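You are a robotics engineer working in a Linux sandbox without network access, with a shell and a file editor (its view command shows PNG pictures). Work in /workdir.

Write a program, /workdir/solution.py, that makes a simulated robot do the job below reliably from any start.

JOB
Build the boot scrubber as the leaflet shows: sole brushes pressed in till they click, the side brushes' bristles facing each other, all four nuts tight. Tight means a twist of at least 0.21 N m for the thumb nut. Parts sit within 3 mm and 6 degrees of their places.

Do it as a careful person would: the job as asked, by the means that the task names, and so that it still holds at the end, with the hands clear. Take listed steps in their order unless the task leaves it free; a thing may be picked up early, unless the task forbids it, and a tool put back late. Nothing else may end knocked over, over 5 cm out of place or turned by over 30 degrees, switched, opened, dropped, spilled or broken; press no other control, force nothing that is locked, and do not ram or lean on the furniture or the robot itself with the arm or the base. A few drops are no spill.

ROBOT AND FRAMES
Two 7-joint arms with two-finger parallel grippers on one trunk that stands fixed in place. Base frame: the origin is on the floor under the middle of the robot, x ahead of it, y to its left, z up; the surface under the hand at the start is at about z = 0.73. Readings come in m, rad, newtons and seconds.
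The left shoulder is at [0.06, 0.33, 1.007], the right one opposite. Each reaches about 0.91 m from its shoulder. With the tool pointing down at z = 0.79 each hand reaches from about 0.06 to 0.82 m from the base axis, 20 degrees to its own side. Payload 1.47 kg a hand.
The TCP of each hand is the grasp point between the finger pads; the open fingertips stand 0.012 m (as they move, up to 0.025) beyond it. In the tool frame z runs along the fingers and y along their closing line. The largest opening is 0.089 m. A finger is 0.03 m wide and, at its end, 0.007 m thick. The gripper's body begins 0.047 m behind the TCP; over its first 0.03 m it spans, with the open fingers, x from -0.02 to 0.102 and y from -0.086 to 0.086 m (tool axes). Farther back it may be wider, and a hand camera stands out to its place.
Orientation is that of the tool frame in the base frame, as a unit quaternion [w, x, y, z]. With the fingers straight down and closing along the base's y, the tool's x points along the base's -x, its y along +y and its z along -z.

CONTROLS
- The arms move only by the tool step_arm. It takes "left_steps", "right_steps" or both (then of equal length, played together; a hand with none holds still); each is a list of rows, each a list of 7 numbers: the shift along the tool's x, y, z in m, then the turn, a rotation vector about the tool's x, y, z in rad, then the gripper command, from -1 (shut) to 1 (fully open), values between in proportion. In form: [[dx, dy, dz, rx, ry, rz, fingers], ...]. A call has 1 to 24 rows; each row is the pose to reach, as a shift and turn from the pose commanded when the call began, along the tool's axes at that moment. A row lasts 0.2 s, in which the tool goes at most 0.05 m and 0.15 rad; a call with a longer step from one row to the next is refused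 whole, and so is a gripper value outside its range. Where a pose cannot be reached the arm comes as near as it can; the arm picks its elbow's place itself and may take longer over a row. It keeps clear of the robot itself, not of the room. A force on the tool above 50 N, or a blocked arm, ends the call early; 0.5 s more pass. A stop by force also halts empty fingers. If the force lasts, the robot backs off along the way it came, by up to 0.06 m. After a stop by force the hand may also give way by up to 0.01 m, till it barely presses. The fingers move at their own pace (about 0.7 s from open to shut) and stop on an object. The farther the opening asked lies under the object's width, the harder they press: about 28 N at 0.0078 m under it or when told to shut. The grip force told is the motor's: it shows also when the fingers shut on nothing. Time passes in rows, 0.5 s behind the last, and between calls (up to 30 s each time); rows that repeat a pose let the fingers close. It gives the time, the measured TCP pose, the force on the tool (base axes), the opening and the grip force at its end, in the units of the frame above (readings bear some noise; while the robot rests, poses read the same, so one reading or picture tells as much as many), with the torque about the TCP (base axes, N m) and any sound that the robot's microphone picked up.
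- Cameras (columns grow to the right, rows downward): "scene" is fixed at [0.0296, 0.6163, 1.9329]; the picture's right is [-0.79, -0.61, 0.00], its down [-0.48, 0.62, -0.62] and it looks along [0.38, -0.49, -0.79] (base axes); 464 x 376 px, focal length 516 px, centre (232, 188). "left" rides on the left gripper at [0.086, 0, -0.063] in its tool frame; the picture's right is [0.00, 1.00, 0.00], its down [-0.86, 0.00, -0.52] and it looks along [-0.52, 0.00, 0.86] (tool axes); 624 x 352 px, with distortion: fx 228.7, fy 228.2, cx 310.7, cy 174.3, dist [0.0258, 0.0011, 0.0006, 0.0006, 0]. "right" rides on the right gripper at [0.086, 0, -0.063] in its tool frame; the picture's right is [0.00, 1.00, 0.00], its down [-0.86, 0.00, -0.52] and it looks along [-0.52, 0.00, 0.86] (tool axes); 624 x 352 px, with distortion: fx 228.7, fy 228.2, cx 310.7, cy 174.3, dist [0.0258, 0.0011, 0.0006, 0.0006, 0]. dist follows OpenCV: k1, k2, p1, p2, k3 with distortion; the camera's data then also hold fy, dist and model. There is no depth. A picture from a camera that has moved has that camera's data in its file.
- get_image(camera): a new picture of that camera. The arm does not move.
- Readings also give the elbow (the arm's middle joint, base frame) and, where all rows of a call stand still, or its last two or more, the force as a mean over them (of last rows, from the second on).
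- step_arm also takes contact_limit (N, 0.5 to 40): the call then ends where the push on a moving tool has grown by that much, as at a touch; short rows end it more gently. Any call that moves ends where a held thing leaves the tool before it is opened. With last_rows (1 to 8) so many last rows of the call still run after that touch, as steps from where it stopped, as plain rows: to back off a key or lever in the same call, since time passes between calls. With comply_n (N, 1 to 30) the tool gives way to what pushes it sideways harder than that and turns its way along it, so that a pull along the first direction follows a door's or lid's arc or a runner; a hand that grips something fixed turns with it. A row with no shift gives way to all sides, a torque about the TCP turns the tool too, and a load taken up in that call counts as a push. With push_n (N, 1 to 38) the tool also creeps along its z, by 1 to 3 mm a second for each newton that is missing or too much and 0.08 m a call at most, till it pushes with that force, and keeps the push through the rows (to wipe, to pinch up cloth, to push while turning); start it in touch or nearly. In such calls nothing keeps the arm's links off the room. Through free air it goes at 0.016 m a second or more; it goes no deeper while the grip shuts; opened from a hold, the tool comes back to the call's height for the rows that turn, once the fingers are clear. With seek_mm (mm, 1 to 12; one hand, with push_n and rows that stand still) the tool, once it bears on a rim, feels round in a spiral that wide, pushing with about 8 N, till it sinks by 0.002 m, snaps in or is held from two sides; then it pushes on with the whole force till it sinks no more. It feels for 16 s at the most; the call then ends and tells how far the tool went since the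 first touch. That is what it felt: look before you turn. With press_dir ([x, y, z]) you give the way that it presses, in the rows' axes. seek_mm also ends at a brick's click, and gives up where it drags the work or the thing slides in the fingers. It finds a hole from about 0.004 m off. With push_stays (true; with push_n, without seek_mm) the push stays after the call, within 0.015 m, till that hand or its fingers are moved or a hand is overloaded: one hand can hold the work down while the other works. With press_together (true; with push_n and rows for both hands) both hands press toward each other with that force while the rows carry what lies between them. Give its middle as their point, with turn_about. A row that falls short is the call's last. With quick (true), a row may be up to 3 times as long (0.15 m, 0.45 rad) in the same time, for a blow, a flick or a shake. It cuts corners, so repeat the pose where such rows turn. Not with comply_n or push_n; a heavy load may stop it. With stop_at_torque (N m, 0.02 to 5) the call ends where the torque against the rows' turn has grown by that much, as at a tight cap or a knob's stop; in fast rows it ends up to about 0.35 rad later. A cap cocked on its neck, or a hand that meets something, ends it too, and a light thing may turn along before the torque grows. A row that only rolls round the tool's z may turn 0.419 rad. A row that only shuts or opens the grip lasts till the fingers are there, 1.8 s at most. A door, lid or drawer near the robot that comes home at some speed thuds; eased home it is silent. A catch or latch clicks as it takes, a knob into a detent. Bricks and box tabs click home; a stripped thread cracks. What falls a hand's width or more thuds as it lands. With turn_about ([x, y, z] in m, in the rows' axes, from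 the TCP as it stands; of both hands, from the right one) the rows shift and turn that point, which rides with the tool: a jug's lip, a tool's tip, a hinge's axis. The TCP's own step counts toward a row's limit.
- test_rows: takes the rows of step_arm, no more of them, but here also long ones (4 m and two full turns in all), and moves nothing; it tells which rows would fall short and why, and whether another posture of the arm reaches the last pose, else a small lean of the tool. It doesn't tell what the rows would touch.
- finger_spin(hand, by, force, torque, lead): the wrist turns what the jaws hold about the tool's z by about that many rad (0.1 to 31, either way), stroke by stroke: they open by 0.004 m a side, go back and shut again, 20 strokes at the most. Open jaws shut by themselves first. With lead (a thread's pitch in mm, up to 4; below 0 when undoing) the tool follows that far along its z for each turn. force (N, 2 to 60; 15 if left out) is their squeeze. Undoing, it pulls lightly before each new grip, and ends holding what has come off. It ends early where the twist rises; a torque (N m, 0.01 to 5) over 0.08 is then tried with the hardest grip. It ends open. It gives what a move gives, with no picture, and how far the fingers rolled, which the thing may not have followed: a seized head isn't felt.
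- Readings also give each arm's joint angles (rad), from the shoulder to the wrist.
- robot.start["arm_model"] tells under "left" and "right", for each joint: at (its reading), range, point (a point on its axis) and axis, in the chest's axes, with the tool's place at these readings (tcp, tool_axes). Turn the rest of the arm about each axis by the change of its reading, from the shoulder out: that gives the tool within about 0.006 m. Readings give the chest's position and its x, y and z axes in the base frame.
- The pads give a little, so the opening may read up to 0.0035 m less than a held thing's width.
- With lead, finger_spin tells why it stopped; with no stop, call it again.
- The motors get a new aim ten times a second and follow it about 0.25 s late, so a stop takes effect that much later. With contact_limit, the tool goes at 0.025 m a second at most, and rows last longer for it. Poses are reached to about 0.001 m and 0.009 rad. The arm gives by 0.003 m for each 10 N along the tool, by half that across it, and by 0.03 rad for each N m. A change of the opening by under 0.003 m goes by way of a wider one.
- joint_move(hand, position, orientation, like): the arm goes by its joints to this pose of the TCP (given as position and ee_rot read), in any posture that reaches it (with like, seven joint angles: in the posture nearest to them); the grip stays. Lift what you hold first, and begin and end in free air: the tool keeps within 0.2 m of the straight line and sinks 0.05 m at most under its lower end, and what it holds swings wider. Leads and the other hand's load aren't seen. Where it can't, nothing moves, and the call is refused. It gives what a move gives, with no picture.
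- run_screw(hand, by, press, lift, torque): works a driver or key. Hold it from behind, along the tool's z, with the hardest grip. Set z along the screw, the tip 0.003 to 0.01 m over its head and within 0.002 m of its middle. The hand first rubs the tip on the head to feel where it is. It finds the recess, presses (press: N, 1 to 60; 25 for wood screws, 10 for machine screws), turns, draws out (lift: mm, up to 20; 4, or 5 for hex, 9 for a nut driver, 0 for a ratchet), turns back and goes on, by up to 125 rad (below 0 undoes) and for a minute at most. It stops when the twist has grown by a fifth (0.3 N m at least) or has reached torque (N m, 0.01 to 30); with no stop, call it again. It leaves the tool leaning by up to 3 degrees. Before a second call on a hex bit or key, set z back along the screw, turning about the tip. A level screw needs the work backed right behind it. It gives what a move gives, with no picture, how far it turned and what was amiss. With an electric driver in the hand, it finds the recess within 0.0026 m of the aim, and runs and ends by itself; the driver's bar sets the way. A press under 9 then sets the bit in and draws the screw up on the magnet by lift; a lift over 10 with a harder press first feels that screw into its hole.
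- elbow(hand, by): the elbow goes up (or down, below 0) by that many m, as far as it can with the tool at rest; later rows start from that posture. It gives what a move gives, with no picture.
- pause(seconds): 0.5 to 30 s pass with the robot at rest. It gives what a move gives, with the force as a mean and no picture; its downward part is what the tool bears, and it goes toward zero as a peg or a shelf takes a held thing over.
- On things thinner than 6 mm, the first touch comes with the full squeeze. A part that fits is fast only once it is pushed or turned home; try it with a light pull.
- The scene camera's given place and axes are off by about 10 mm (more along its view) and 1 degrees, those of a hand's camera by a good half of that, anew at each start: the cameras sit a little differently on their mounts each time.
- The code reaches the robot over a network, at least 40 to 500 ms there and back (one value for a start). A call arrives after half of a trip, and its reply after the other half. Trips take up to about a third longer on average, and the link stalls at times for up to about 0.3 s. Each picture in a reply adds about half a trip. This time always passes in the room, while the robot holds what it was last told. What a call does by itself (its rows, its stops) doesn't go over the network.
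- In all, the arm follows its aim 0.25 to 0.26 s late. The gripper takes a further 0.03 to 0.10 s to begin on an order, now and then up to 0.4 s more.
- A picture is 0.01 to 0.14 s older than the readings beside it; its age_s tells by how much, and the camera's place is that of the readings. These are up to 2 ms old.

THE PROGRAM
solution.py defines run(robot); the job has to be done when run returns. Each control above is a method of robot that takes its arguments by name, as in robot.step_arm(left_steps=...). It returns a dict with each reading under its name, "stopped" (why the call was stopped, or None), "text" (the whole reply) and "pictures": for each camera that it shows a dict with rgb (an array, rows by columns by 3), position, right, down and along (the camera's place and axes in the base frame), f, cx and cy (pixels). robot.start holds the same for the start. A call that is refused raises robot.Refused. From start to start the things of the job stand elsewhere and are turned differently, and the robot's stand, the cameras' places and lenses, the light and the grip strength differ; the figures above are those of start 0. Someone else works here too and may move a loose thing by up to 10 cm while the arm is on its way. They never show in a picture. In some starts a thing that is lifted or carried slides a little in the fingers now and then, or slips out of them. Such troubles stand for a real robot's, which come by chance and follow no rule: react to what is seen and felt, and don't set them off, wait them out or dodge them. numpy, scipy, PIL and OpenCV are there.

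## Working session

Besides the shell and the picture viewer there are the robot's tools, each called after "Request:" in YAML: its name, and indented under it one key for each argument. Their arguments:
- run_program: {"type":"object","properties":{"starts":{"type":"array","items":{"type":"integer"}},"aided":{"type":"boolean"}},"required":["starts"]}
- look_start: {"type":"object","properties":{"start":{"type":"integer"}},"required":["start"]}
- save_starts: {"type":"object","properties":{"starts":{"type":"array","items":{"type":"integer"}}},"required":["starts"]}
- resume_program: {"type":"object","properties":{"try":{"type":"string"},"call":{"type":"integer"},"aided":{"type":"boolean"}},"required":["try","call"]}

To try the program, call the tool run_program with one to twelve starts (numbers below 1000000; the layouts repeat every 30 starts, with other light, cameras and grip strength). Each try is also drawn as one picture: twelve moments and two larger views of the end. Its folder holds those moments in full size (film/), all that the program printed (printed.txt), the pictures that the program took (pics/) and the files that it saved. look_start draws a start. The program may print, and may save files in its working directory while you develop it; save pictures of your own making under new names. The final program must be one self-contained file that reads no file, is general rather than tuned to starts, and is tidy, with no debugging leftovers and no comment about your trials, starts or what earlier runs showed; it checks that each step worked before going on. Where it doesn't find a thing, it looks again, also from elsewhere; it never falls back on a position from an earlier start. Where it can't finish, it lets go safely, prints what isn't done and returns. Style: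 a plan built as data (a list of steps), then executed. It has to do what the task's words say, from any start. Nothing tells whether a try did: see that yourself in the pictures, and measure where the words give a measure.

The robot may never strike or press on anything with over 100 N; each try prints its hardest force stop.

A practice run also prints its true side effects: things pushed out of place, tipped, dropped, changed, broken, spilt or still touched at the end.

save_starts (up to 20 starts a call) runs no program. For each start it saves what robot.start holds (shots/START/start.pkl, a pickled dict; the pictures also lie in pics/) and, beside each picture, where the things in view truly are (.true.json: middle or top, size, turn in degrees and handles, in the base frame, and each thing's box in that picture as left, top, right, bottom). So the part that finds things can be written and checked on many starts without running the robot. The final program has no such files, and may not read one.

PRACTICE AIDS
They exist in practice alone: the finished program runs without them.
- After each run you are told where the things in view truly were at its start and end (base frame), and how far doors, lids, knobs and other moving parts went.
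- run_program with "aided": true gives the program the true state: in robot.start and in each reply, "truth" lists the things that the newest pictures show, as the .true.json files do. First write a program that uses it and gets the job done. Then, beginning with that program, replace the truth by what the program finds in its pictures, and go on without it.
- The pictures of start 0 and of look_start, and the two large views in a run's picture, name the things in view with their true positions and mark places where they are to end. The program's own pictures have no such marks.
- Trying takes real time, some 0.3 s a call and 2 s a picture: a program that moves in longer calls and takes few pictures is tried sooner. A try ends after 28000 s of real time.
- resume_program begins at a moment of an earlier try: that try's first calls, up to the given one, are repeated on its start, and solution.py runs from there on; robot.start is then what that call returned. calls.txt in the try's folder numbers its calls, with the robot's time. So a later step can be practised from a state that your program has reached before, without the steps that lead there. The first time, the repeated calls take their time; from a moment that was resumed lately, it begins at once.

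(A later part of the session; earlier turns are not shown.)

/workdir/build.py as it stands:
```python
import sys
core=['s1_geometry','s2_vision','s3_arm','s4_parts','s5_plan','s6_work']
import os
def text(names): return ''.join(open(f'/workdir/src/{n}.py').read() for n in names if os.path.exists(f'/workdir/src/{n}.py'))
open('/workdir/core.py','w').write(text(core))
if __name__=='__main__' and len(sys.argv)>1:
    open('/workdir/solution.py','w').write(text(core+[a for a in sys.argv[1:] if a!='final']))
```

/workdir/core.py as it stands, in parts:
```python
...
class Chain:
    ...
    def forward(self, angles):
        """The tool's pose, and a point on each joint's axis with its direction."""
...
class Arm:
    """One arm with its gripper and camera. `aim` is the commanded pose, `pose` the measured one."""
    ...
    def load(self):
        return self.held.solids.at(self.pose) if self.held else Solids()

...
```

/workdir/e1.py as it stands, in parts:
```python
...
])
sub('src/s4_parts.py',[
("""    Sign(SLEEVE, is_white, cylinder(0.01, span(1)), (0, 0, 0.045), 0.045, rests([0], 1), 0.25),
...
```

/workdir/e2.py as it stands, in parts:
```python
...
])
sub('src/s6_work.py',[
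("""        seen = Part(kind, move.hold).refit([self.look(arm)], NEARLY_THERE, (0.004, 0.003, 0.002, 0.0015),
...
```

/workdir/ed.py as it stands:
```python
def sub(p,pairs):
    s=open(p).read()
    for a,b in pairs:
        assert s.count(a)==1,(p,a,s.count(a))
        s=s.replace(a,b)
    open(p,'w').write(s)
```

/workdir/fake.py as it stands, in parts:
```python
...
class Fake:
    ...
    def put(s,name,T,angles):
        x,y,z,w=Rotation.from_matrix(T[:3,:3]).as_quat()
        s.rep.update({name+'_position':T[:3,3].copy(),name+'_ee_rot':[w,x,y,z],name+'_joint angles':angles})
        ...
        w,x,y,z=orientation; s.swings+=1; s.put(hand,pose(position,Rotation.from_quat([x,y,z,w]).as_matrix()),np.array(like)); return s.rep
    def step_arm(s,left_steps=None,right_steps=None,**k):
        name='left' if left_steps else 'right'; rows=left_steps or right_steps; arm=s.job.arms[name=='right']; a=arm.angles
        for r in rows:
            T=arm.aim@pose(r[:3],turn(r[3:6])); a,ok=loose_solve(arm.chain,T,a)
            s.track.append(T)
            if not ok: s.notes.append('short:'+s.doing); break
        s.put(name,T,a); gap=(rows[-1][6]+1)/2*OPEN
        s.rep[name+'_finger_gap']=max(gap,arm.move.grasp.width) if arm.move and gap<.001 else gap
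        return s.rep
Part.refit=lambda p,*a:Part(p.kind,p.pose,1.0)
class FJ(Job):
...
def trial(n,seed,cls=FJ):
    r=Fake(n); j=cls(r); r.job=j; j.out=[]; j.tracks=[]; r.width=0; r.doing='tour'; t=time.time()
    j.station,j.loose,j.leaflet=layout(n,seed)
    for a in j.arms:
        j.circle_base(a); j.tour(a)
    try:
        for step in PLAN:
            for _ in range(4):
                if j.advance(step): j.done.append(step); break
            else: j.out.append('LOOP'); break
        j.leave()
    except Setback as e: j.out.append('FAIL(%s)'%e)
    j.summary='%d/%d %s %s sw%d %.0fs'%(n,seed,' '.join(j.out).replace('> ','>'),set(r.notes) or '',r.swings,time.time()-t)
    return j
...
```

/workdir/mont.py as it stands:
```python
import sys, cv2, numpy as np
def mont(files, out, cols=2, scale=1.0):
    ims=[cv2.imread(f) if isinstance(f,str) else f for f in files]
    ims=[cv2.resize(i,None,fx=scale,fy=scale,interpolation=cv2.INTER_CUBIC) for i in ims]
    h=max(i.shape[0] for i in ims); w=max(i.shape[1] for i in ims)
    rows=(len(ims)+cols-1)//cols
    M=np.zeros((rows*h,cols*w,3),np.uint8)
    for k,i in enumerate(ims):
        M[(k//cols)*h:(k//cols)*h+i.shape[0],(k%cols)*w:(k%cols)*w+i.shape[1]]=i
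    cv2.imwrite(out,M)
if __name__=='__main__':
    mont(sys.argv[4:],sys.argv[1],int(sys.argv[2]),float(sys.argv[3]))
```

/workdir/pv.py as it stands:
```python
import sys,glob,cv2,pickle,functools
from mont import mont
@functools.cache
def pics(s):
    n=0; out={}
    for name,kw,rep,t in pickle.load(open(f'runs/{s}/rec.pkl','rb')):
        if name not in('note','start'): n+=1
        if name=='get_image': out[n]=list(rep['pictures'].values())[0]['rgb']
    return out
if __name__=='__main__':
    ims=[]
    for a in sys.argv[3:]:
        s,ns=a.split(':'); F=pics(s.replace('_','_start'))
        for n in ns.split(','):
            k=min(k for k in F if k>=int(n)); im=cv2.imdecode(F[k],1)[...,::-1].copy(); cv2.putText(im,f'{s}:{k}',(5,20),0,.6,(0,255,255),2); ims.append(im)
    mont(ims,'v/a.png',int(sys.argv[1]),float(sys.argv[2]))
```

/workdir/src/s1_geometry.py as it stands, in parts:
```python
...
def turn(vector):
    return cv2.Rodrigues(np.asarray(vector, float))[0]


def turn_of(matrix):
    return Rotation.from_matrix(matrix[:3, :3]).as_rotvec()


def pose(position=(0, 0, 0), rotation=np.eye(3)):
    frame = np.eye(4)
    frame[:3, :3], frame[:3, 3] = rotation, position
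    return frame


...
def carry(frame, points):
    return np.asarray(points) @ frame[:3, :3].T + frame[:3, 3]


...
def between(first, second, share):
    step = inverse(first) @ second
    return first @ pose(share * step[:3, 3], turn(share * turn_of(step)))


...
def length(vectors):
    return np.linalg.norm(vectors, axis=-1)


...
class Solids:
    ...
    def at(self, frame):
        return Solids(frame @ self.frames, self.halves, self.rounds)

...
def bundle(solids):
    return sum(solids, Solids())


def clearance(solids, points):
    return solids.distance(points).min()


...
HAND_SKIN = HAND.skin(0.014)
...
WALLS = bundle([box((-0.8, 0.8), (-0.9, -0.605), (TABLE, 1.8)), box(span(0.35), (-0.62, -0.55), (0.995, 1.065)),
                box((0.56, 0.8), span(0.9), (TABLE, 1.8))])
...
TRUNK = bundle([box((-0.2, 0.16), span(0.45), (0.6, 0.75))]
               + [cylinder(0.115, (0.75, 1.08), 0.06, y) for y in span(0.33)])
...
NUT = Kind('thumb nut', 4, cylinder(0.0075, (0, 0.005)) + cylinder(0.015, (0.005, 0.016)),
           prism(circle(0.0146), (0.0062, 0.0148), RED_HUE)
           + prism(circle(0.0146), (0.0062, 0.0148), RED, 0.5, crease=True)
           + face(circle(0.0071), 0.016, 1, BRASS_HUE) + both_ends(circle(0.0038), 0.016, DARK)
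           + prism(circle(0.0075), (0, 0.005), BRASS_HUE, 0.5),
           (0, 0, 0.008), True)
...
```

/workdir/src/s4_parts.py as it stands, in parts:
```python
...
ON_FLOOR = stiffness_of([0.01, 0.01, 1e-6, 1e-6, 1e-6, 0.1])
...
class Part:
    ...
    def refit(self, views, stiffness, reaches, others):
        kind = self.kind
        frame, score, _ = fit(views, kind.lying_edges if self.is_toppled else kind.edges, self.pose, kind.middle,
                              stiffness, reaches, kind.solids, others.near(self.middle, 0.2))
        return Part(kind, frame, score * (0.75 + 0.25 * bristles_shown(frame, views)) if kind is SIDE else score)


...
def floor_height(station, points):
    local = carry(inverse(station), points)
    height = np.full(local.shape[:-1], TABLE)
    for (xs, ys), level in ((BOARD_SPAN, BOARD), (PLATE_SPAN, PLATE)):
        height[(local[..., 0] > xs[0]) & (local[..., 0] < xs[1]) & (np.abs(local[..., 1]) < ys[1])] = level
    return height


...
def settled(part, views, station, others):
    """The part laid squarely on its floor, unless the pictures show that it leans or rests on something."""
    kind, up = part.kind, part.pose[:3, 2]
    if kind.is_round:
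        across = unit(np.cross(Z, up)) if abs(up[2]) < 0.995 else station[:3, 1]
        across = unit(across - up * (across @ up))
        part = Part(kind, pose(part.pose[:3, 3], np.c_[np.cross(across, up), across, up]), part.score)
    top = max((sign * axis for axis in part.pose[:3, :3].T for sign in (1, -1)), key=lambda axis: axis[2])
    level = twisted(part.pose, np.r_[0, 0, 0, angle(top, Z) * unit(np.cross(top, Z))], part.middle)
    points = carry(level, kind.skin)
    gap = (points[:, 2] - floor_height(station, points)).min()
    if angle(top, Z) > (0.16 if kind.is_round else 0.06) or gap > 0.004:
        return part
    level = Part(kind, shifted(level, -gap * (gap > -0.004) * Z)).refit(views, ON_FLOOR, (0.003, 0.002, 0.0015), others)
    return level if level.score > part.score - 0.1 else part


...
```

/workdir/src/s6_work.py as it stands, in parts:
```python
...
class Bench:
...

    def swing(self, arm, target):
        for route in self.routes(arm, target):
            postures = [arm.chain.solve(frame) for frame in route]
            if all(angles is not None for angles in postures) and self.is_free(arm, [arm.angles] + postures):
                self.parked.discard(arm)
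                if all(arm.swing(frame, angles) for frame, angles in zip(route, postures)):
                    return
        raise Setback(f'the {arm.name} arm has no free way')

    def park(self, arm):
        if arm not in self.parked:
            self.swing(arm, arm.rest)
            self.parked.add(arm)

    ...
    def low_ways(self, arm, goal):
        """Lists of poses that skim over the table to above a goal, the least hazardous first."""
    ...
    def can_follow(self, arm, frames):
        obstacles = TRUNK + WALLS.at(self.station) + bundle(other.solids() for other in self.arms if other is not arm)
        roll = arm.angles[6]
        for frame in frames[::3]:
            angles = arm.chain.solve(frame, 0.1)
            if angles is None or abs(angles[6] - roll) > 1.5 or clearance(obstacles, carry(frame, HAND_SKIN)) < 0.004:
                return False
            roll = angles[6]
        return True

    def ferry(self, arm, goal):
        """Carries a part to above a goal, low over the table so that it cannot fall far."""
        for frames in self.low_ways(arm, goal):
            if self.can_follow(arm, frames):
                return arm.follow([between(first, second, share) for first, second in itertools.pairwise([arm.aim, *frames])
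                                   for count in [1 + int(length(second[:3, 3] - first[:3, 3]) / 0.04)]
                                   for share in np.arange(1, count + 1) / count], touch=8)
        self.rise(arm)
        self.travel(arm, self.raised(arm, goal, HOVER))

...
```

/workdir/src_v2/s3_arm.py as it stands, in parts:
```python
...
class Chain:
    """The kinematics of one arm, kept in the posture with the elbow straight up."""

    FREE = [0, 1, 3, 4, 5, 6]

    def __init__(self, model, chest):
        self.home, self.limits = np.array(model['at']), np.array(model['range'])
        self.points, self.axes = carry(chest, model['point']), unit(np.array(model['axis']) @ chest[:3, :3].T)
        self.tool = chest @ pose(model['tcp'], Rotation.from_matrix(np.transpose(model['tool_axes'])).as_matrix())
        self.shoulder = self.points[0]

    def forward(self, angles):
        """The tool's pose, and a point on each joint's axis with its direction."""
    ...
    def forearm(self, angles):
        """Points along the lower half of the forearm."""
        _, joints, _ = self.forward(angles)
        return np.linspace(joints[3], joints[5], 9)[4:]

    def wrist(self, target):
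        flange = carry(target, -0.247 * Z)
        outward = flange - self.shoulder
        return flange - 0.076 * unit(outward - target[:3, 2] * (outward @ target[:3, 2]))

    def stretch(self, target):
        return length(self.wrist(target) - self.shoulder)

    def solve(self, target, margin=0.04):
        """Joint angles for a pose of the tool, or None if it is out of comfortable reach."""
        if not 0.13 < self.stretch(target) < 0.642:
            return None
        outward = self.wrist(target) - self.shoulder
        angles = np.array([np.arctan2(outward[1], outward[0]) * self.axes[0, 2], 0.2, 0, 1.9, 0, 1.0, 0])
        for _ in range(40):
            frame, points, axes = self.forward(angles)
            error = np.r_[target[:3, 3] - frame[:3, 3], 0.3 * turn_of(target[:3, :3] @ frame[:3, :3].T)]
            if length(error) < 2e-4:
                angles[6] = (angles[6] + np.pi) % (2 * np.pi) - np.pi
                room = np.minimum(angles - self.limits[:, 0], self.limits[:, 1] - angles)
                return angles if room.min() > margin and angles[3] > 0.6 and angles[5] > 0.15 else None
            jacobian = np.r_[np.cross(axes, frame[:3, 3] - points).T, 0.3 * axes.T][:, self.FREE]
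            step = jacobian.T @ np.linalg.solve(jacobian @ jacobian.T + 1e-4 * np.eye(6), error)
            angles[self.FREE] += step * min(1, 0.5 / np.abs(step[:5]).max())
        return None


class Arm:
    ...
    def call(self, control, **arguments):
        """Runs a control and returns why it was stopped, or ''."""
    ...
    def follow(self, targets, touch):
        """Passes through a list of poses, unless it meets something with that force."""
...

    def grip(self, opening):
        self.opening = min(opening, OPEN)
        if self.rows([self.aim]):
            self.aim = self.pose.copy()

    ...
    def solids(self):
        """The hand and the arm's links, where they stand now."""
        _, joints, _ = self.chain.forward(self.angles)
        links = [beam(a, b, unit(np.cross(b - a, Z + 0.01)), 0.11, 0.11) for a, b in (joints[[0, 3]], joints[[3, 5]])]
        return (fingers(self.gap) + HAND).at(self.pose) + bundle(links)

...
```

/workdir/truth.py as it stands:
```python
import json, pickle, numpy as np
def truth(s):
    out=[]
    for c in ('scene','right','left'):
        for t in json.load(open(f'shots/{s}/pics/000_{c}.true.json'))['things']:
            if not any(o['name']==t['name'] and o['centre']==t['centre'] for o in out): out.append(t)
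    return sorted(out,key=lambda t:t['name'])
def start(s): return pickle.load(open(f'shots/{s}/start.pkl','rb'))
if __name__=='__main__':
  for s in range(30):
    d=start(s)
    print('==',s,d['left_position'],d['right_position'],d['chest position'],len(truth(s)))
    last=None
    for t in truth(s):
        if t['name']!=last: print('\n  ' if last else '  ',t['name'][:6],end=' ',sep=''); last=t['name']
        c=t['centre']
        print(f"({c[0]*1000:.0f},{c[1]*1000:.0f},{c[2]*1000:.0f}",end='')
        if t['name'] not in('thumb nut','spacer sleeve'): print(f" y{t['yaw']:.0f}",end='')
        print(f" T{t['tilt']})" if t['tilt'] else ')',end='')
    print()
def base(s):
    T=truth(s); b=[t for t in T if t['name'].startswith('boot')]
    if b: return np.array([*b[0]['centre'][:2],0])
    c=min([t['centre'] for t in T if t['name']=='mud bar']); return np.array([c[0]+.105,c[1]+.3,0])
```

```bash
cd /workdir; cat > t10.py <<'E'
import pickle,numpy as np,glob
np.set_printoptions(suppress=True,linewidth=200,precision=2)
for f in ['runs/012_start0','runs/012_start14']:
    log=[e for e in pickle.load(open(f+'/rec.pkl','rb')) if e[0]!='note']; last=None
    for i,(n,k,r,t) in enumerate(log):
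        for a in ('left','right'):
            if 'left_joint angles' in r and abs(r[a+'_joint angles'][2])>.5 and i>5 and n!='get_image' and (a+'_steps' in k or k.get('hand')==a): print(f[-2:],i,n,a,np.array(r[a+'_joint angles']),np.array(r[a+'_position']),np.array(r[a+'_elbow']))
for i in (60,109,112,119,122,125,128):
    print(i,[t['centre'] for t in log[i][2].get('truth') or [] if t['name']=='sole brush'])
E
python t10.py; python pv.py 2 1 012_14:109,119; cat v/fake_all.txt | tail -n +22
```

```text
t0 47 step_arm right [ 0.24  0.68  0.67  1.5  -0.66  0.81 -0.99] [0.57 0.13 0.91] [ 0.27 -0.25  1.21]
t0 48 step_arm right [-0.12  0.86  0.99  1.95 -0.76  0.46 -1.92] [0.45 0.13 0.81] [ 0.31 -0.32  1.18]
t0 49 step_arm right [-0.12  0.83  0.99  1.99 -0.76  0.43 -1.89] [0.43 0.13 0.81] [ 0.3  -0.32  1.18]
t0 50 step_arm right [-0.13  0.83  0.99  1.99 -0.76  0.43 -1.89] [0.43 0.13 0.81] [ 0.3  -0.32  1.18]
t0 51 step_arm right [-0.29  0.73  1.26  1.95 -0.61  0.66 -1.94] [0.43 0.13 0.91] [ 0.27 -0.34  1.22]
t0 84 step_arm right [ 0.82  0.56 -0.61  1.8   0.22  1.2  -0.45] [ 0.53 -0.21  0.82] [ 0.21 -0.21  1.24]
t0 85 step_arm right [ 0.61  0.56 -0.78  1.94  0.75  1.32  0.34] [ 0.51 -0.29  0.81] [ 0.23 -0.25  1.23]
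t0 86 step_arm right [ 0.59  0.43 -0.89  2.21  1.04  1.16  0.6 ] [ 0.49 -0.33  0.81] [ 0.21 -0.28  1.26]
t0 87 step_arm right [ 0.6   0.43 -0.89  2.21  1.03  1.16  0.61] [ 0.49 -0.33  0.81] [ 0.21 -0.28  1.26]
t0 88 step_arm right [ 0.71  0.13 -1.    2.18  0.73  1.21  0.89] [ 0.5  -0.32  0.91] [ 0.14 -0.32  1.29]
t0 106 step_arm left [-0.66  0.38  0.59  2.3   0.53  0.27  0.19] [0.58 0.35 0.79] [0.19 0.4  1.27]
t0 107 step_arm left [-0.92  1.04  0.72  1.45  0.27  1.21 -0.51] [0.63 0.39 0.79] [0.25 0.53 1.12]
t0 108 step_arm left [-0.91  1.05  0.72  1.43  0.27  1.22 -0.51] [0.63 0.4  0.79] [0.25 0.53 1.12]
t0 109 step_arm left [-0.92  1.05  0.72  1.43  0.27  1.22 -0.52] [0.63 0.4  0.79] [0.25 0.53 1.12]
t0 110 step_arm left [-0.97  0.85  0.82  1.4   0.33  1.39 -0.38] [0.64 0.4  0.93] [0.23 0.51 1.17]
14 49 step_arm right [ 0.47  0.82  0.58  1.35 -0.74  1.14  0.16] [0.53 0.13 0.84] [ 0.26 -0.19  1.17]
14 50 step_arm right [ 0.2   0.85  0.88  1.73 -1.06  0.6  -0.98] [0.44 0.21 0.82] [ 0.29 -0.24  1.17]
14 51 step_arm right [ 0.11  1.07  1.04  1.68 -1.    0.61 -1.66] [0.42 0.23 0.8 ] [ 0.32 -0.26  1.13]
14 52 step_arm right [ 0.11  1.07  1.04  1.68 -1.    0.61 -1.66] [0.41 0.23 0.8 ] [ 0.32 -0.26  1.12]
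14 53 step_arm right [ 0.04  0.94  1.23  1.64 -0.87  0.81 -1.71] [0.42 0.23 0.91] [ 0.3  -0.27  1.16]
14 64 step_arm right [ 0.68  0.75  0.53  1.53 -0.53  1.42 -1.77] [0.35 0.1  0.8 ] [ 0.23 -0.16  1.19]
14 65 step_arm right [ 0.69  0.74  0.54  1.55 -0.52  1.41 -1.75] [0.33 0.11 0.8 ] [ 0.22 -0.16  1.19]
14 66 step_arm right [ 0.69  0.74  0.54  1.55 -0.53  1.41 -1.75] [0.34 0.11 0.8 ] [ 0.22 -0.16  1.19]
14 67 step_arm right [ 0.68  0.61  0.58  1.44 -0.46  1.63 -1.83] [0.33 0.11 0.91] [ 0.2  -0.18  1.22]
14 75 step_arm right [ 1.85  0.35 -1.18  2.5  -0.14  0.17  0.96] [ 0.46 -0.06  0.83] [ 0.07 -0.2   1.28]
14 76 step_arm right [ 2.04  0.84 -1.46  2.42  0.15  0.93  1.8 ] [ 0.41 -0.24  0.85] [ 0.01 -0.11  1.2 ]
14 77 step_arm right [ 1.87  0.89 -1.35  2.56  0.21  0.78  1.83] [ 0.4  -0.33  0.8 ] [ 0.04 -0.09  1.18]
14 78 step_arm right [ 1.87  0.89 -1.35  2.56  0.21  0.78  1.83] [ 0.4  -0.33  0.8 ] [ 0.04 -0.09  1.18]
14 79 step_arm right [ 2.12  0.88 -1.75  2.52  0.09  1.02  1.71] [ 0.4  -0.33  0.91] [-0.01 -0.12  1.2 ]
14 102 step_arm left [-0.4  -0.11  0.65  2.7   0.16  0.75  0.09] [0.34 0.26 0.79] [0.08 0.31 1.3 ]
14 206 step_arm right [ 1.29  0.2  -0.66  2.3   0.2   0.69  2.06] [ 0.42 -0.06  0.82] [ 0.12 -0.24  1.29]
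14 207 step_arm right [ 1.35 -0.07 -0.63  2.53 -0.07  0.67  2.34] [ 0.35 -0.07  0.83] [ 0.09 -0.32  1.3 ]
14 208 step_arm right [ 1.35 -0.08 -0.63  2.54 -0.07  0.67  2.35] [ 0.35 -0.08  0.83] [ 0.1  -0.31  1.3 ]
14 209 step_arm right [ 1.35 -0.08 -0.63  2.54 -0.07  0.67  2.35] [ 0.35 -0.08  0.83] [ 0.09 -0.32  1.3 ]
14 211 step_arm right [ 1.35 -0.08 -0.63  2.54 -0.07  0.67  2.35] [ 0.35 -0.08  0.83] [ 0.09 -0.32  1.3 ]
14 212 step_arm right [ 1.35 -0.07 -0.63  2.54 -0.06  0.65  2.34] [ 0.35 -0.08  0.83] [ 0.1  -0.32  1.3 ]
14 213 step_arm right [ 1.35 -0.07 -0.62  2.54 -0.06  0.65  2.35] [ 0.34 -0.07  0.83] [ 0.09 -0.32  1.3 ]
14 214 step_arm right [ 1.35 -0.01 -0.62  2.56 -0.01  0.59  2.3 ] [ 0.34 -0.08  0.81] [ 0.1 -0.3  1.3]
14 215 step_arm right [ 1.35  0.02 -0.61  2.56  0.03  0.56  2.27] [ 0.34 -0.07  0.8 ] [ 0.1  -0.29  1.3 ]
14 216 step_arm right [ 1.35  0.03 -0.61  2.56  0.02  0.56  2.29] [ 0.34 -0.08  0.8 ] [ 0.1  -0.29  1.3 ]
14 217 step_arm right [ 1.29 -0.25 -0.54  2.45 -0.17  0.91  2.44] [ 0.34 -0.07  0.91] [ 0.08 -0.36  1.3 ]
60 [[0.395, 0.179, 0.762], [0.488, 0.113, 0.762], [0.55, 0.225, 0.762]]
109 [[0.395, 0.179, 0.762], [0.488, 0.113, 0.762], [0.55, 0.225, 0.762]]
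112 [[0.395, 0.179, 0.762], [0.488, 0.113, 0.762], [0.531, 0.304, 0.762]]
119 [[0.395, 0.179, 0.762], [0.488, 0.113, 0.762], [0.531, 0.304, 0.762]]
122 [[0.395, 0.179, 0.762], [0.488, 0.113, 0.762], [0.531, 0.304, 0.762]]
125 [[0.395, 0.179, 0.762], [0.488, 0.113, 0.762], [0.531, 0.304, 0.762]]
128 [[0.395, 0.179, 0.762], [0.488, 0.113, 0.762], [0.531, 0.304, 0.762]]
21/0 soL0.6 soL0.6 soL0.0 muR0.2 muR0.2 slL0.5 slL0.5 slL0.5 slL0.5 siR0.2 siR0.3 thR0.0 thL0.0 thR0.4 thR0.8>thL0.0  sw44 28s
```

View /workdir/v/a.png

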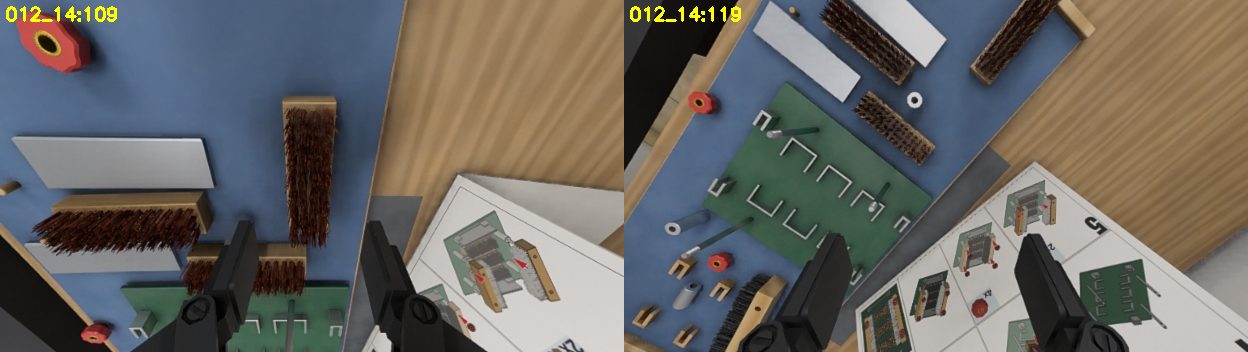

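```bash
cd /workdir; cat > t11.py <<'E'
from off import *
def track(chain,angles,targets,pull,W):
    a=angles.copy()
    for T in targets:
        for it in range(4):
            f,P,A=chain.forward(a); e=np.r_[T[:3,3]-f[:3,3],turn_of(T[:3,:3]@f[:3,:3].T)]
            J=np.r_[np.cross(A,f[:3,3]-P).T,A.T]; Ji=W[:,None]*J.T@np.linalg.inv(J*W@J.T+1e-6*np.eye(6))
            a+=Ji@e+(np.eye(7)-Ji@J)@(-pull*a*np.eye(7)[2])*(it==0)
    return a
C=[]
for f in ['runs/012_start0','runs/012_start14']:
    log=[e for e in pickle.load(open(f+'/rec.pkl','rb')) if e[0]!='note']
    class R: start=log[0][2]
    arms={n:Arm(R,n) for n in ('left','right')}; prev=log[0][2]
    for i,(n,k,r,t) in enumerate(log):
        if n=='step_arm' and not r['stopped'] and 'left_joint angles' in prev:
            h='left' if 'left_steps' in k else 'right'; rows=k[h+'_steps']; a0=np.array(prev[h+'_joint angles']); a1=np.array(r[h+'_joint angles'])
            if abs(a1-a0).max()>.3:
                ch=arms[h].chain; T0=ch.forward(a0)[0]; C.append((f[-2:],i,ch,a0,a1,[T0@pose(x[:3],turn(x[3:6])) for x in rows]))
        if 'left_joint angles' in r: prev=r
print(len(C))
for pull in (0,.003,.01,.03):
    E=np.array([track(ch,a0,T,pull,np.ones(7))[2]-a1[2] for _,_,ch,a0,a1,T in C]); print(pull,np.percentile(abs(E),[50,90,100]))
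for f,i,ch,a0,a1,T in C:
    p=track(ch,a0,T,0,np.ones(7))
    if abs(a1[2]-a0[2])>.15 or abs(p[2]-a0[2])>.15: print(f,i,len(T),a0[2],a1[2],round(p[2],2))
E
export OMP_NUM_THREADS=1 OPENBLAS_NUM_THREADS=1; python t11.py; cat v/fake_all.txt | tail -n +23
```

```text
42
0 [0.0124 0.0334 0.0887]
0.003 [0.0162 0.031  0.0828]
0.01 [0.0184 0.0634 0.0697]
0.03 [0.0418 0.1486 0.1844]
t0 45 24 0.086 0.19 0.28
t0 46 24 0.19 0.342 0.36
t0 47 24 0.342 0.672 0.66
t0 48 24 0.672 0.99 0.99
t0 70 17 -0.019 -0.204 -0.2
t0 83 24 -0.028 -0.325 -0.32
t0 84 24 -0.325 -0.606 -0.59
t0 85 24 -0.606 -0.775 -0.78
t0 106 24 -0.023 0.586 0.6
14 48 24 0.305 0.461 0.5
14 50 24 0.583 0.876 0.86
14 51 9 0.876 1.044 1.05
14 63 24 0.195 0.389 0.38
14 75 24 -0.11 -1.176 -1.16
14 76 24 -1.176 -1.461 -1.46
14 79 7 -1.346 -1.747 -1.74
14 102 24 -0.031 0.651 0.68
14 103 24 0.651 0.353 0.34
14 205 24 0.049 -0.431 -0.45
14 206 24 -0.431 -0.656 -0.68
22/0 soL0.6 soL0.6 soL0.1 muL0.2 muL0.4 slL0.5 slL0.5 slL1.1 slL1.2 siR0.5 siR0.2 thL0.0 thL0.0 thR0.1 thR0.5>thL0.0 {'short:thumb nut'} sw42 32s
```

```bash
cd /workdir; cat > e3.py <<'E'
from ed import sub
sub('src/s3_arm.py',[
('''    """The kinematics of one arm, kept in the posture with the elbow straight up."""

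    FREE = [0, 1, 3, 4, 5, 6]
''','''    """The kinematics of one arm, which is kept with its elbow straight up as far as may be."""

    SWIVEL = 2  # the joint that takes the elbow aside
'''),
('''        """Points along the lower half of the forearm."""
        _, joints, _ = self.forward(angles)
        return np.linspace(joints[3], joints[5], 9)[4:]
''','''        """Points from the elbow to the wrist."""
        _, joints, _ = self.forward(angles)
        return np.linspace(joints[3], joints[5], 9)
'''),
('''    def solve(self, target, margin=0.04):
''','''    def room(self, angles):
        return np.minimum(angles - self.limits[:, 0], self.limits[:, 1] - angles).min()

    def approach(self, angles, target, may_swivel):
        """The posture in which the least motion of the joints brings the tool to a pose, or None."""
        for _ in range(40):
            frame, points, axes = self.forward(angles)
            error = np.r_[target[:3, 3] - frame[:3, 3], 0.3 * turn_of(target[:3, :3] @ frame[:3, :3].T)]
            if length(error) < 2e-4:
                return angles
            jacobian = np.r_[np.cross(axes, frame[:3, 3] - points).T, 0.3 * axes.T]
            jacobian[:, self.SWIVEL] *= may_swivel
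            step = jacobian.T @ np.linalg.solve(jacobian @ jacobian.T + 1e-4 * np.eye(6), error)
            angles = angles + step * min(1, 0.5 / np.abs(step[:6]).max())
        return None

    def solve(self, target, margin=0.04):
'''),
('''        angles = np.array([np.arctan2(outward[1], outward[0]) * self.axes[0, 2], 0.2, 0, 1.9, 0, 1.0, 0])
        for _ in range(40):
            frame, points, axes = self.forward(angles)
            error = np.r_[target[:3, 3] - frame[:3, 3], 0.3 * turn_of(target[:3, :3] @ frame[:3, :3].T)]
            if length(error) < 2e-4:
                angles[6] = (angles[6] + np.pi) % (2 * np.pi) - np.pi
                room = np.minimum(angles - self.limits[:, 0], self.limits[:, 1] - angles)
                return angles if room.min() > margin and angles[3] > 0.6 and angles[5] > 0.15 else None
            jacobian = np.r_[np.cross(axes, frame[:3, 3] - points).T, 0.3 * axes.T][:, self.FREE]
            step = jacobian.T @ np.linalg.solve(jacobian @ jacobian.T + 1e-4 * np.eye(6), error)
            angles[self.FREE] += step * min(1, 0.5 / np.abs(step[:5]).max())
        return None
''','''        bearing = np.arctan2(outward[1], outward[0]) * self.axes[0, 2]
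        angles = self.approach(np.array([bearing, 0.2, 0, 1.9, 0, 1.0, 0]), target, may_swivel=False)
        if angles is None:
            return None
        angles[6] = (angles[6] + np.pi) % (2 * np.pi) - np.pi
        return angles if self.room(angles) > margin and angles[3] > 0.6 and angles[5] > 0.15 else None
'''),
('''    def grip(self, opening):
''','''    def raise_elbow(self):
        if abs(self.angles[Chain.SWIVEL]) > 0.25:
            with contextlib.suppress(Refusal):
                self.call('elbow', hand=self.name, by=0.2)

    def grip(self, opening):
'''),
])
sub('src/s6_work.py',[
('''        obstacles = TRUNK + WALLS.at(self.station) + bundle(other.solids() for other in self.arms if other is not arm)
        roll = arm.angles[6]
        for frame in frames[::3]:
            angles = arm.chain.solve(frame, 0.1)
            if angles is None or abs(angles[6] - roll) > 1.5 or clearance(obstacles, carry(frame, HAND_SKIN)) < 0.004:
                return False
            roll = angles[6]
        return True
''','''        """Whether the arm gets through a list of poses, while its elbow drifts aside as it will."""
        chain, angles = arm.chain, arm.angles
        obstacles = WALLS.at(self.station) + bundle(other.solids() for other in self.arms if other is not arm)
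        for frame in frames:
            angles = chain.approach(angles, frame, may_swivel=True)
            if (angles is None or chain.room(angles) < 0.1 or abs(angles[Chain.SWIVEL]) > 1.3
                    or not 0.13 < chain.stretch(frame) < 0.642 or clearance(obstacles, chain.forearm(angles)) < 0.08
                    or clearance(obstacles + TRUNK, carry(frame, HAND_SKIN)) < 0.004):
                return False
        return True
'''),
('''        for frames in self.low_ways(arm, goal):
            if self.can_follow(arm, frames):
                return arm.follow([between(first, second, share) for first, second in itertools.pairwise([arm.aim, *frames])
                                   for count in [1 + int(length(second[:3, 3] - first[:3, 3]) / 0.04)]
                                   for share in np.arange(1, count + 1) / count], touch=8)
''','''        for way in self.low_ways(arm, goal):
            frames = [between(first, second, share) for first, second in itertools.pairwise([arm.aim, *way])
                      for count in [1 + int(length(second[:3, 3] - first[:3, 3]) / 0.04)]
                      for share in np.arange(1, count + 1) / count]
            if self.can_follow(arm, frames):
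                arm.follow(frames, touch=8)
                return arm.raise_elbow()
'''),
('''        if arm not in self.parked:
            self.swing''','''        if arm not in self.parked:
            self.swing'''),
('''    def swing(self, arm, target):
        for route''','''    def swing(self, arm, target):
        arm.raise_elbow()
        for route'''),
])
sub('fake.py',[("    def step_arm(","""    def elbow(s,hand,by):
        arm=s.job.arms[hand=='right']; a=arm.angles.copy(); s.elbows=getattr(s,'elbows',0)+1
        while abs(a[2])>.01:
            b=a.copy(); b[2]-=np.clip(a[2],-.05,.05); b=arm.chain.approach(b,arm.pose,False)
            if b is None or arm.chain.room(b)<0 or abs(b-a).max()>.8: s.notes.append('elbow%.1f'%a[2]); break
            a=b
        s.put(hand,arm.pose,a); return s.rep
    def step_arm("""),("s.notes.append('short:'+s.doing)","s.notes.append('short:'+s.doing+str(a.round(1)))"),("%s sw%d %.0fs'","%s sw%d el%d %.0fs'"),("r.swings,time","r.swings,getattr(r,'elbows',0),time")])
E
cat v/fake_all.txt | tail -n +24; pkill -f fake.py; python e3.py; export OMP_NUM_THREADS=1 OPENBLAS_NUM_THREADS=1; python build.py; (timeout 560 python fake.py 6 22 23 24 25 26 27 28 29 > v/f1.txt 2>&1 &) ; timeout 560 python fake.py 0 1 2 3 4 5 7 8 9 10 > v/f2.txt 2>&1; cat v/f1.txt v/f2.txt
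```

```text
23/0 soL0.6 soL0.6 soL1.4>soL0.2 muR0.2 muR0.5 slL0.5 slL0.5 slR0.5 slL0.5 siR0.2 siR0.2 thL0.0 thR0.1 thR0.3 thR2.4>thL0.0  sw47 32s
6/0 soL0.6 soL0.6 soL0.2 muR0.2 muR2.3 slR0.5 slL0.5 slR0.5 slL0.5 siR0.2 siR0.2 thR0.0 thR0.0 thL0.9>thR0.0 thR1.0>thL0.0  sw47 el14 60s
22/0 soL0.6 soL0.6 soL0.1 muL0.2 muL0.4 slL0.5 slL0.5 slL1.1 slL1.2 siR0.5 siR0.2 thL0.0 thL0.0 thR0.1 thR0.5>thL0.0  sw42 el11 38s
23/0 soL0.6 soL0.6 soL1.4>soL0.2 muR0.2 muR0.5 slL0.5 slL0.5 slR0.5 slL0.5 siR0.2 siR0.2 thL0.0 thR0.1 thR0.3 thR2.4>thL0.0  sw47 el13 39s
24/0 soL0.6 soL0.6 soL0.1 muR0.2 muR0.2 slL0.5 slL0.5 slR0.5 slL0.5 siR0.2 siR0.2 thL0.0 thL0.1 thR0.0 thR0.0  sw44 el11 29s
25/0 soL0.8 soL0.6 soL0.1 muR0.2 muR1.4 slL0.8 slL0.5 slR0.8 slL0.7 siR0.9 siR0.2 thL0.5 thR0.0 thR0.5>thR0.2 thR1.2>thL0.1  sw47 el14 47s
26/0 soL0.6 soL0.6 soL0.1 muR0.2 muR0.2 slL0.5 slL0.5 slR0.5 slL1.3 siR0.2 siR0.2 thR0.0 thR0.1 thR0.2 thR1.2  sw42 el10 37s
27/0 soL0.6 soL0.6 soL0.1 muR0.2 muR0.2 slL0.5 slL0.5 slL0.5 slL0.5 siR0.2 siR0.3 thL0.0 thL1.0>thL0.0 thR0.5>thL0.0 thL2.7>thL0.0  sw46 el15 51s
28/0 soL0.6 soL0.6 soL0.1 muR0.2 muR0.2 slL0.5 slL0.5 slR0.5 slL0.5 siR0.2 siR0.2 thL0.0 thR0.0 thR0.3 thR4.0>thL0.0  sw47 el13 38s
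29/0 soL0.6 soL0.6 soL0.1 muR0.2 muR0.2 slL0.5 slL0.5 slR0.5 slL1.2 siR0.2 siR0.2 thL0.0 thL0.0 thR1.5>thR0.0 thR4.1>thL0.0  sw47 el16 44s
0/0 soL0.6 soL0.6 soL0.1 muR0.2 muR0.6 slL0.5 slL0.5 slL1.2 slL0.5 siR0.2 siR0.5 thL0.0 thR0.1 thR0.0 thR0.0  sw42 el14 37s
1/0 soL0.6 soL0.6 soL0.1 muR0.2 muR0.4 slL0.5 slL0.6 slL0.6 slL0.5 siR0.2 siR0.2 thL0.0 thR0.2 thR0.1 thR1.6>thL0.0  sw45 el11 31s
2/0 soL0.6 soL0.7 soL1.9 muR0.2 muR0.2 slL0.5 slL0.5 slR0.5 slR1.1 siR0.2 siR0.2 thR0.1 thR0.3 thR0.0 thR1.2 {'elbow-0.8'} sw41 el9 51s
3/0 soL0.6 soL0.6 soL0.1 muR0.2 muR1.0 slL0.5 slL0.5 slL0.9 slL0.5 siR0.5 siR0.4 thL0.0 thR0.1 thR0.0 thL0.4  sw43 el13 36s
4/0 soL0.6 soL0.6 soL0.1 muR0.2 muR0.2 slL0.5 slL0.5 slR0.5 slL0.5 siR0.2 siR0.2 thR0.1 thL0.0 thR0.4 thR4.6>thR2.8>thL0.0  sw47 el13 37s
5/0 soL0.6 soL0.6 soL0.5 muR0.2 muR0.2 slL0.5 slL0.5 slR0.6 slL0.5 siR0.2 siR0.2 thR0.0 thR0.3 thR0.3 thL1.2>thL0.0 {'elbow-0.4'} sw44 el12 35s
7/0 soL0.6 soL0.6 soL0.1 muR0.2 muR1.0 slL0.5 slL0.6 slR0.5 slL0.5 siR0.5 siR0.6 thL0.0 thL0.0 thR0.0 thR0.0  sw44 el12 37s
8/0 soR0.6 soL0.6 soR0.2 muR0.2 muR0.2 slR0.5 slL0.5 slR0.5 slR0.5 siR0.2 siR0.6 thR0.0 thR0.0 thR0.0 thR3.0>thR0.0 {'elbow-0.2'} sw41 el14 40s
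9/0 soR0.6 soL0.6 soL0.4 muR0.2 muR0.2 slR0.5 slL0.5 slR0.5 slR1.0 siR0.2 siR0.4 thR0.0 thR0.0 thR0.0 thL0.5>thR0.0  sw43 el14 42s
10/0 soL0.6 soL0.6 soR0.2 muR0.2 muR0.2 slL0.5 slL0.5 slL1.2 slL1.2 siR0.2 siR0.2 thR0.3 thR0.2 thL0.9 thL2.6>HIGH thL0.0  sw43 el13 83s
```

```bash
cd /workdir; export OMP_NUM_THREADS=1 OPENBLAS_NUM_THREADS=1; sed -i 's/^Part.refit=lambda p,\*a:Part(p.kind,p.pose,1.0)/Part.refit=lambda p,*a:Part(p.kind,p.pose,1.0)\ncore.bluntness=lambda *a:1.0/' fake.py; (timeout 400 python t7.py 1 14 14 14 14 3 4 8 8 0 10 > v/f1.txt 2>&1 &) ; timeout 400 python t7.py 2 14 14 14 3 4 8 8 2 10 > v/f2.txt 2>&1; sleep 20; cat v/f1.txt v/f2.txt
```

```text
22 thumb nut 14 (-0.11, -0.28, 2.7, 3.1) thR5.9> thL0.0  5s
28 thumb nut 14 (-0.06, -0.25, 2.0, 3.1) thR6.9> thL0.0  12s
19 thumb nut 14 (-0.13, -0.27, 1.5, 3.1) thR5.9> thL0.1  8s
16 thumb nut 14 (-0.07, -0.29, 1.7, 3.1) thR5.8> thL0.0  5s
3 mud bar 3 (-0.11, -0.25, -0.6, np.float64(-1.6)) muL0.0> HAND  8s
15 mud bar 4 (0.01, -0.23, -1.3, np.float64(-1.6)) muR0.0> HAND  9s
3 sleeve 8 (0.05, 0.28, 1.3, np.float64(1.6)) slL2.8  5s
27 sleeve 8 (-0.11, 0.29, 2.8, np.float64(-1.6)) slL3.1  4s
8 sole brush 0 (-0.02, 0.28, 1.7, np.float64(-1.6)) soL0.0> HAND  9s
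23 side brush 10 (-0.13, -0.3, 0.2, np.float64(1.6)) siR0.0> HAND  15s
3 thumb nut 14 (0.02, -0.24, -2.4, 3.1) thR5.8> thL0.0  5s
8 thumb nut 14 (0.01, -0.3, -1.9, 3.1) thR5.9> thR0.0  6s
16 thumb nut 14 (-0.01, -0.21, 0.4, 3.1) thR5.9> thL0.0  6s
8 mud bar 3 (-0.05, -0.22, 1.0, np.float64(1.6)) siR0.3> muR0.0> HAND  18s
12 mud bar 4 (0.05, -0.3, 1.1, np.float64(-1.6)) muR0.0> HAND  14s
11 sleeve 8 (-0.07, 0.23, 0.1, np.float64(1.6)) slR2.4  5s
26 sleeve 8 (-0.08, 0.32, 2.5, np.float64(-1.6)) slL3.1  5s
14 sole brush 2 (-0.12, 0.31, -2.4, np.float64(1.6)) soL0.0> HAND  12s
6 side brush 10 (-0.0, -0.34, 2.1, np.float64(1.6)) siR0.0> HAND  14s
```

```bash
cd /workdir; cat > e4.py <<'E'
from ed import sub
sub('src/s4_parts.py',[
("""    kind, up = part.kind, part.pose[:3, 2]
""","""    if part.kind is NUT and part.tilt < 0.16 and part.pose[2, 3] < floor_height(station, part.middle) - 0.0028:
        # Its knob is too low to be standing on the boss.
        part = Part(NUT, part.pose @ pose(0.021 * Z, turn(np.pi * Y))).refit(views, ON_FLOOR, (0.002,), others)
    kind, up = part.kind, part.pose[:3, 2]
"""),
])
E
python e4.py; python build.py dev_rec dev_onespin
```

```text
(no output)
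```

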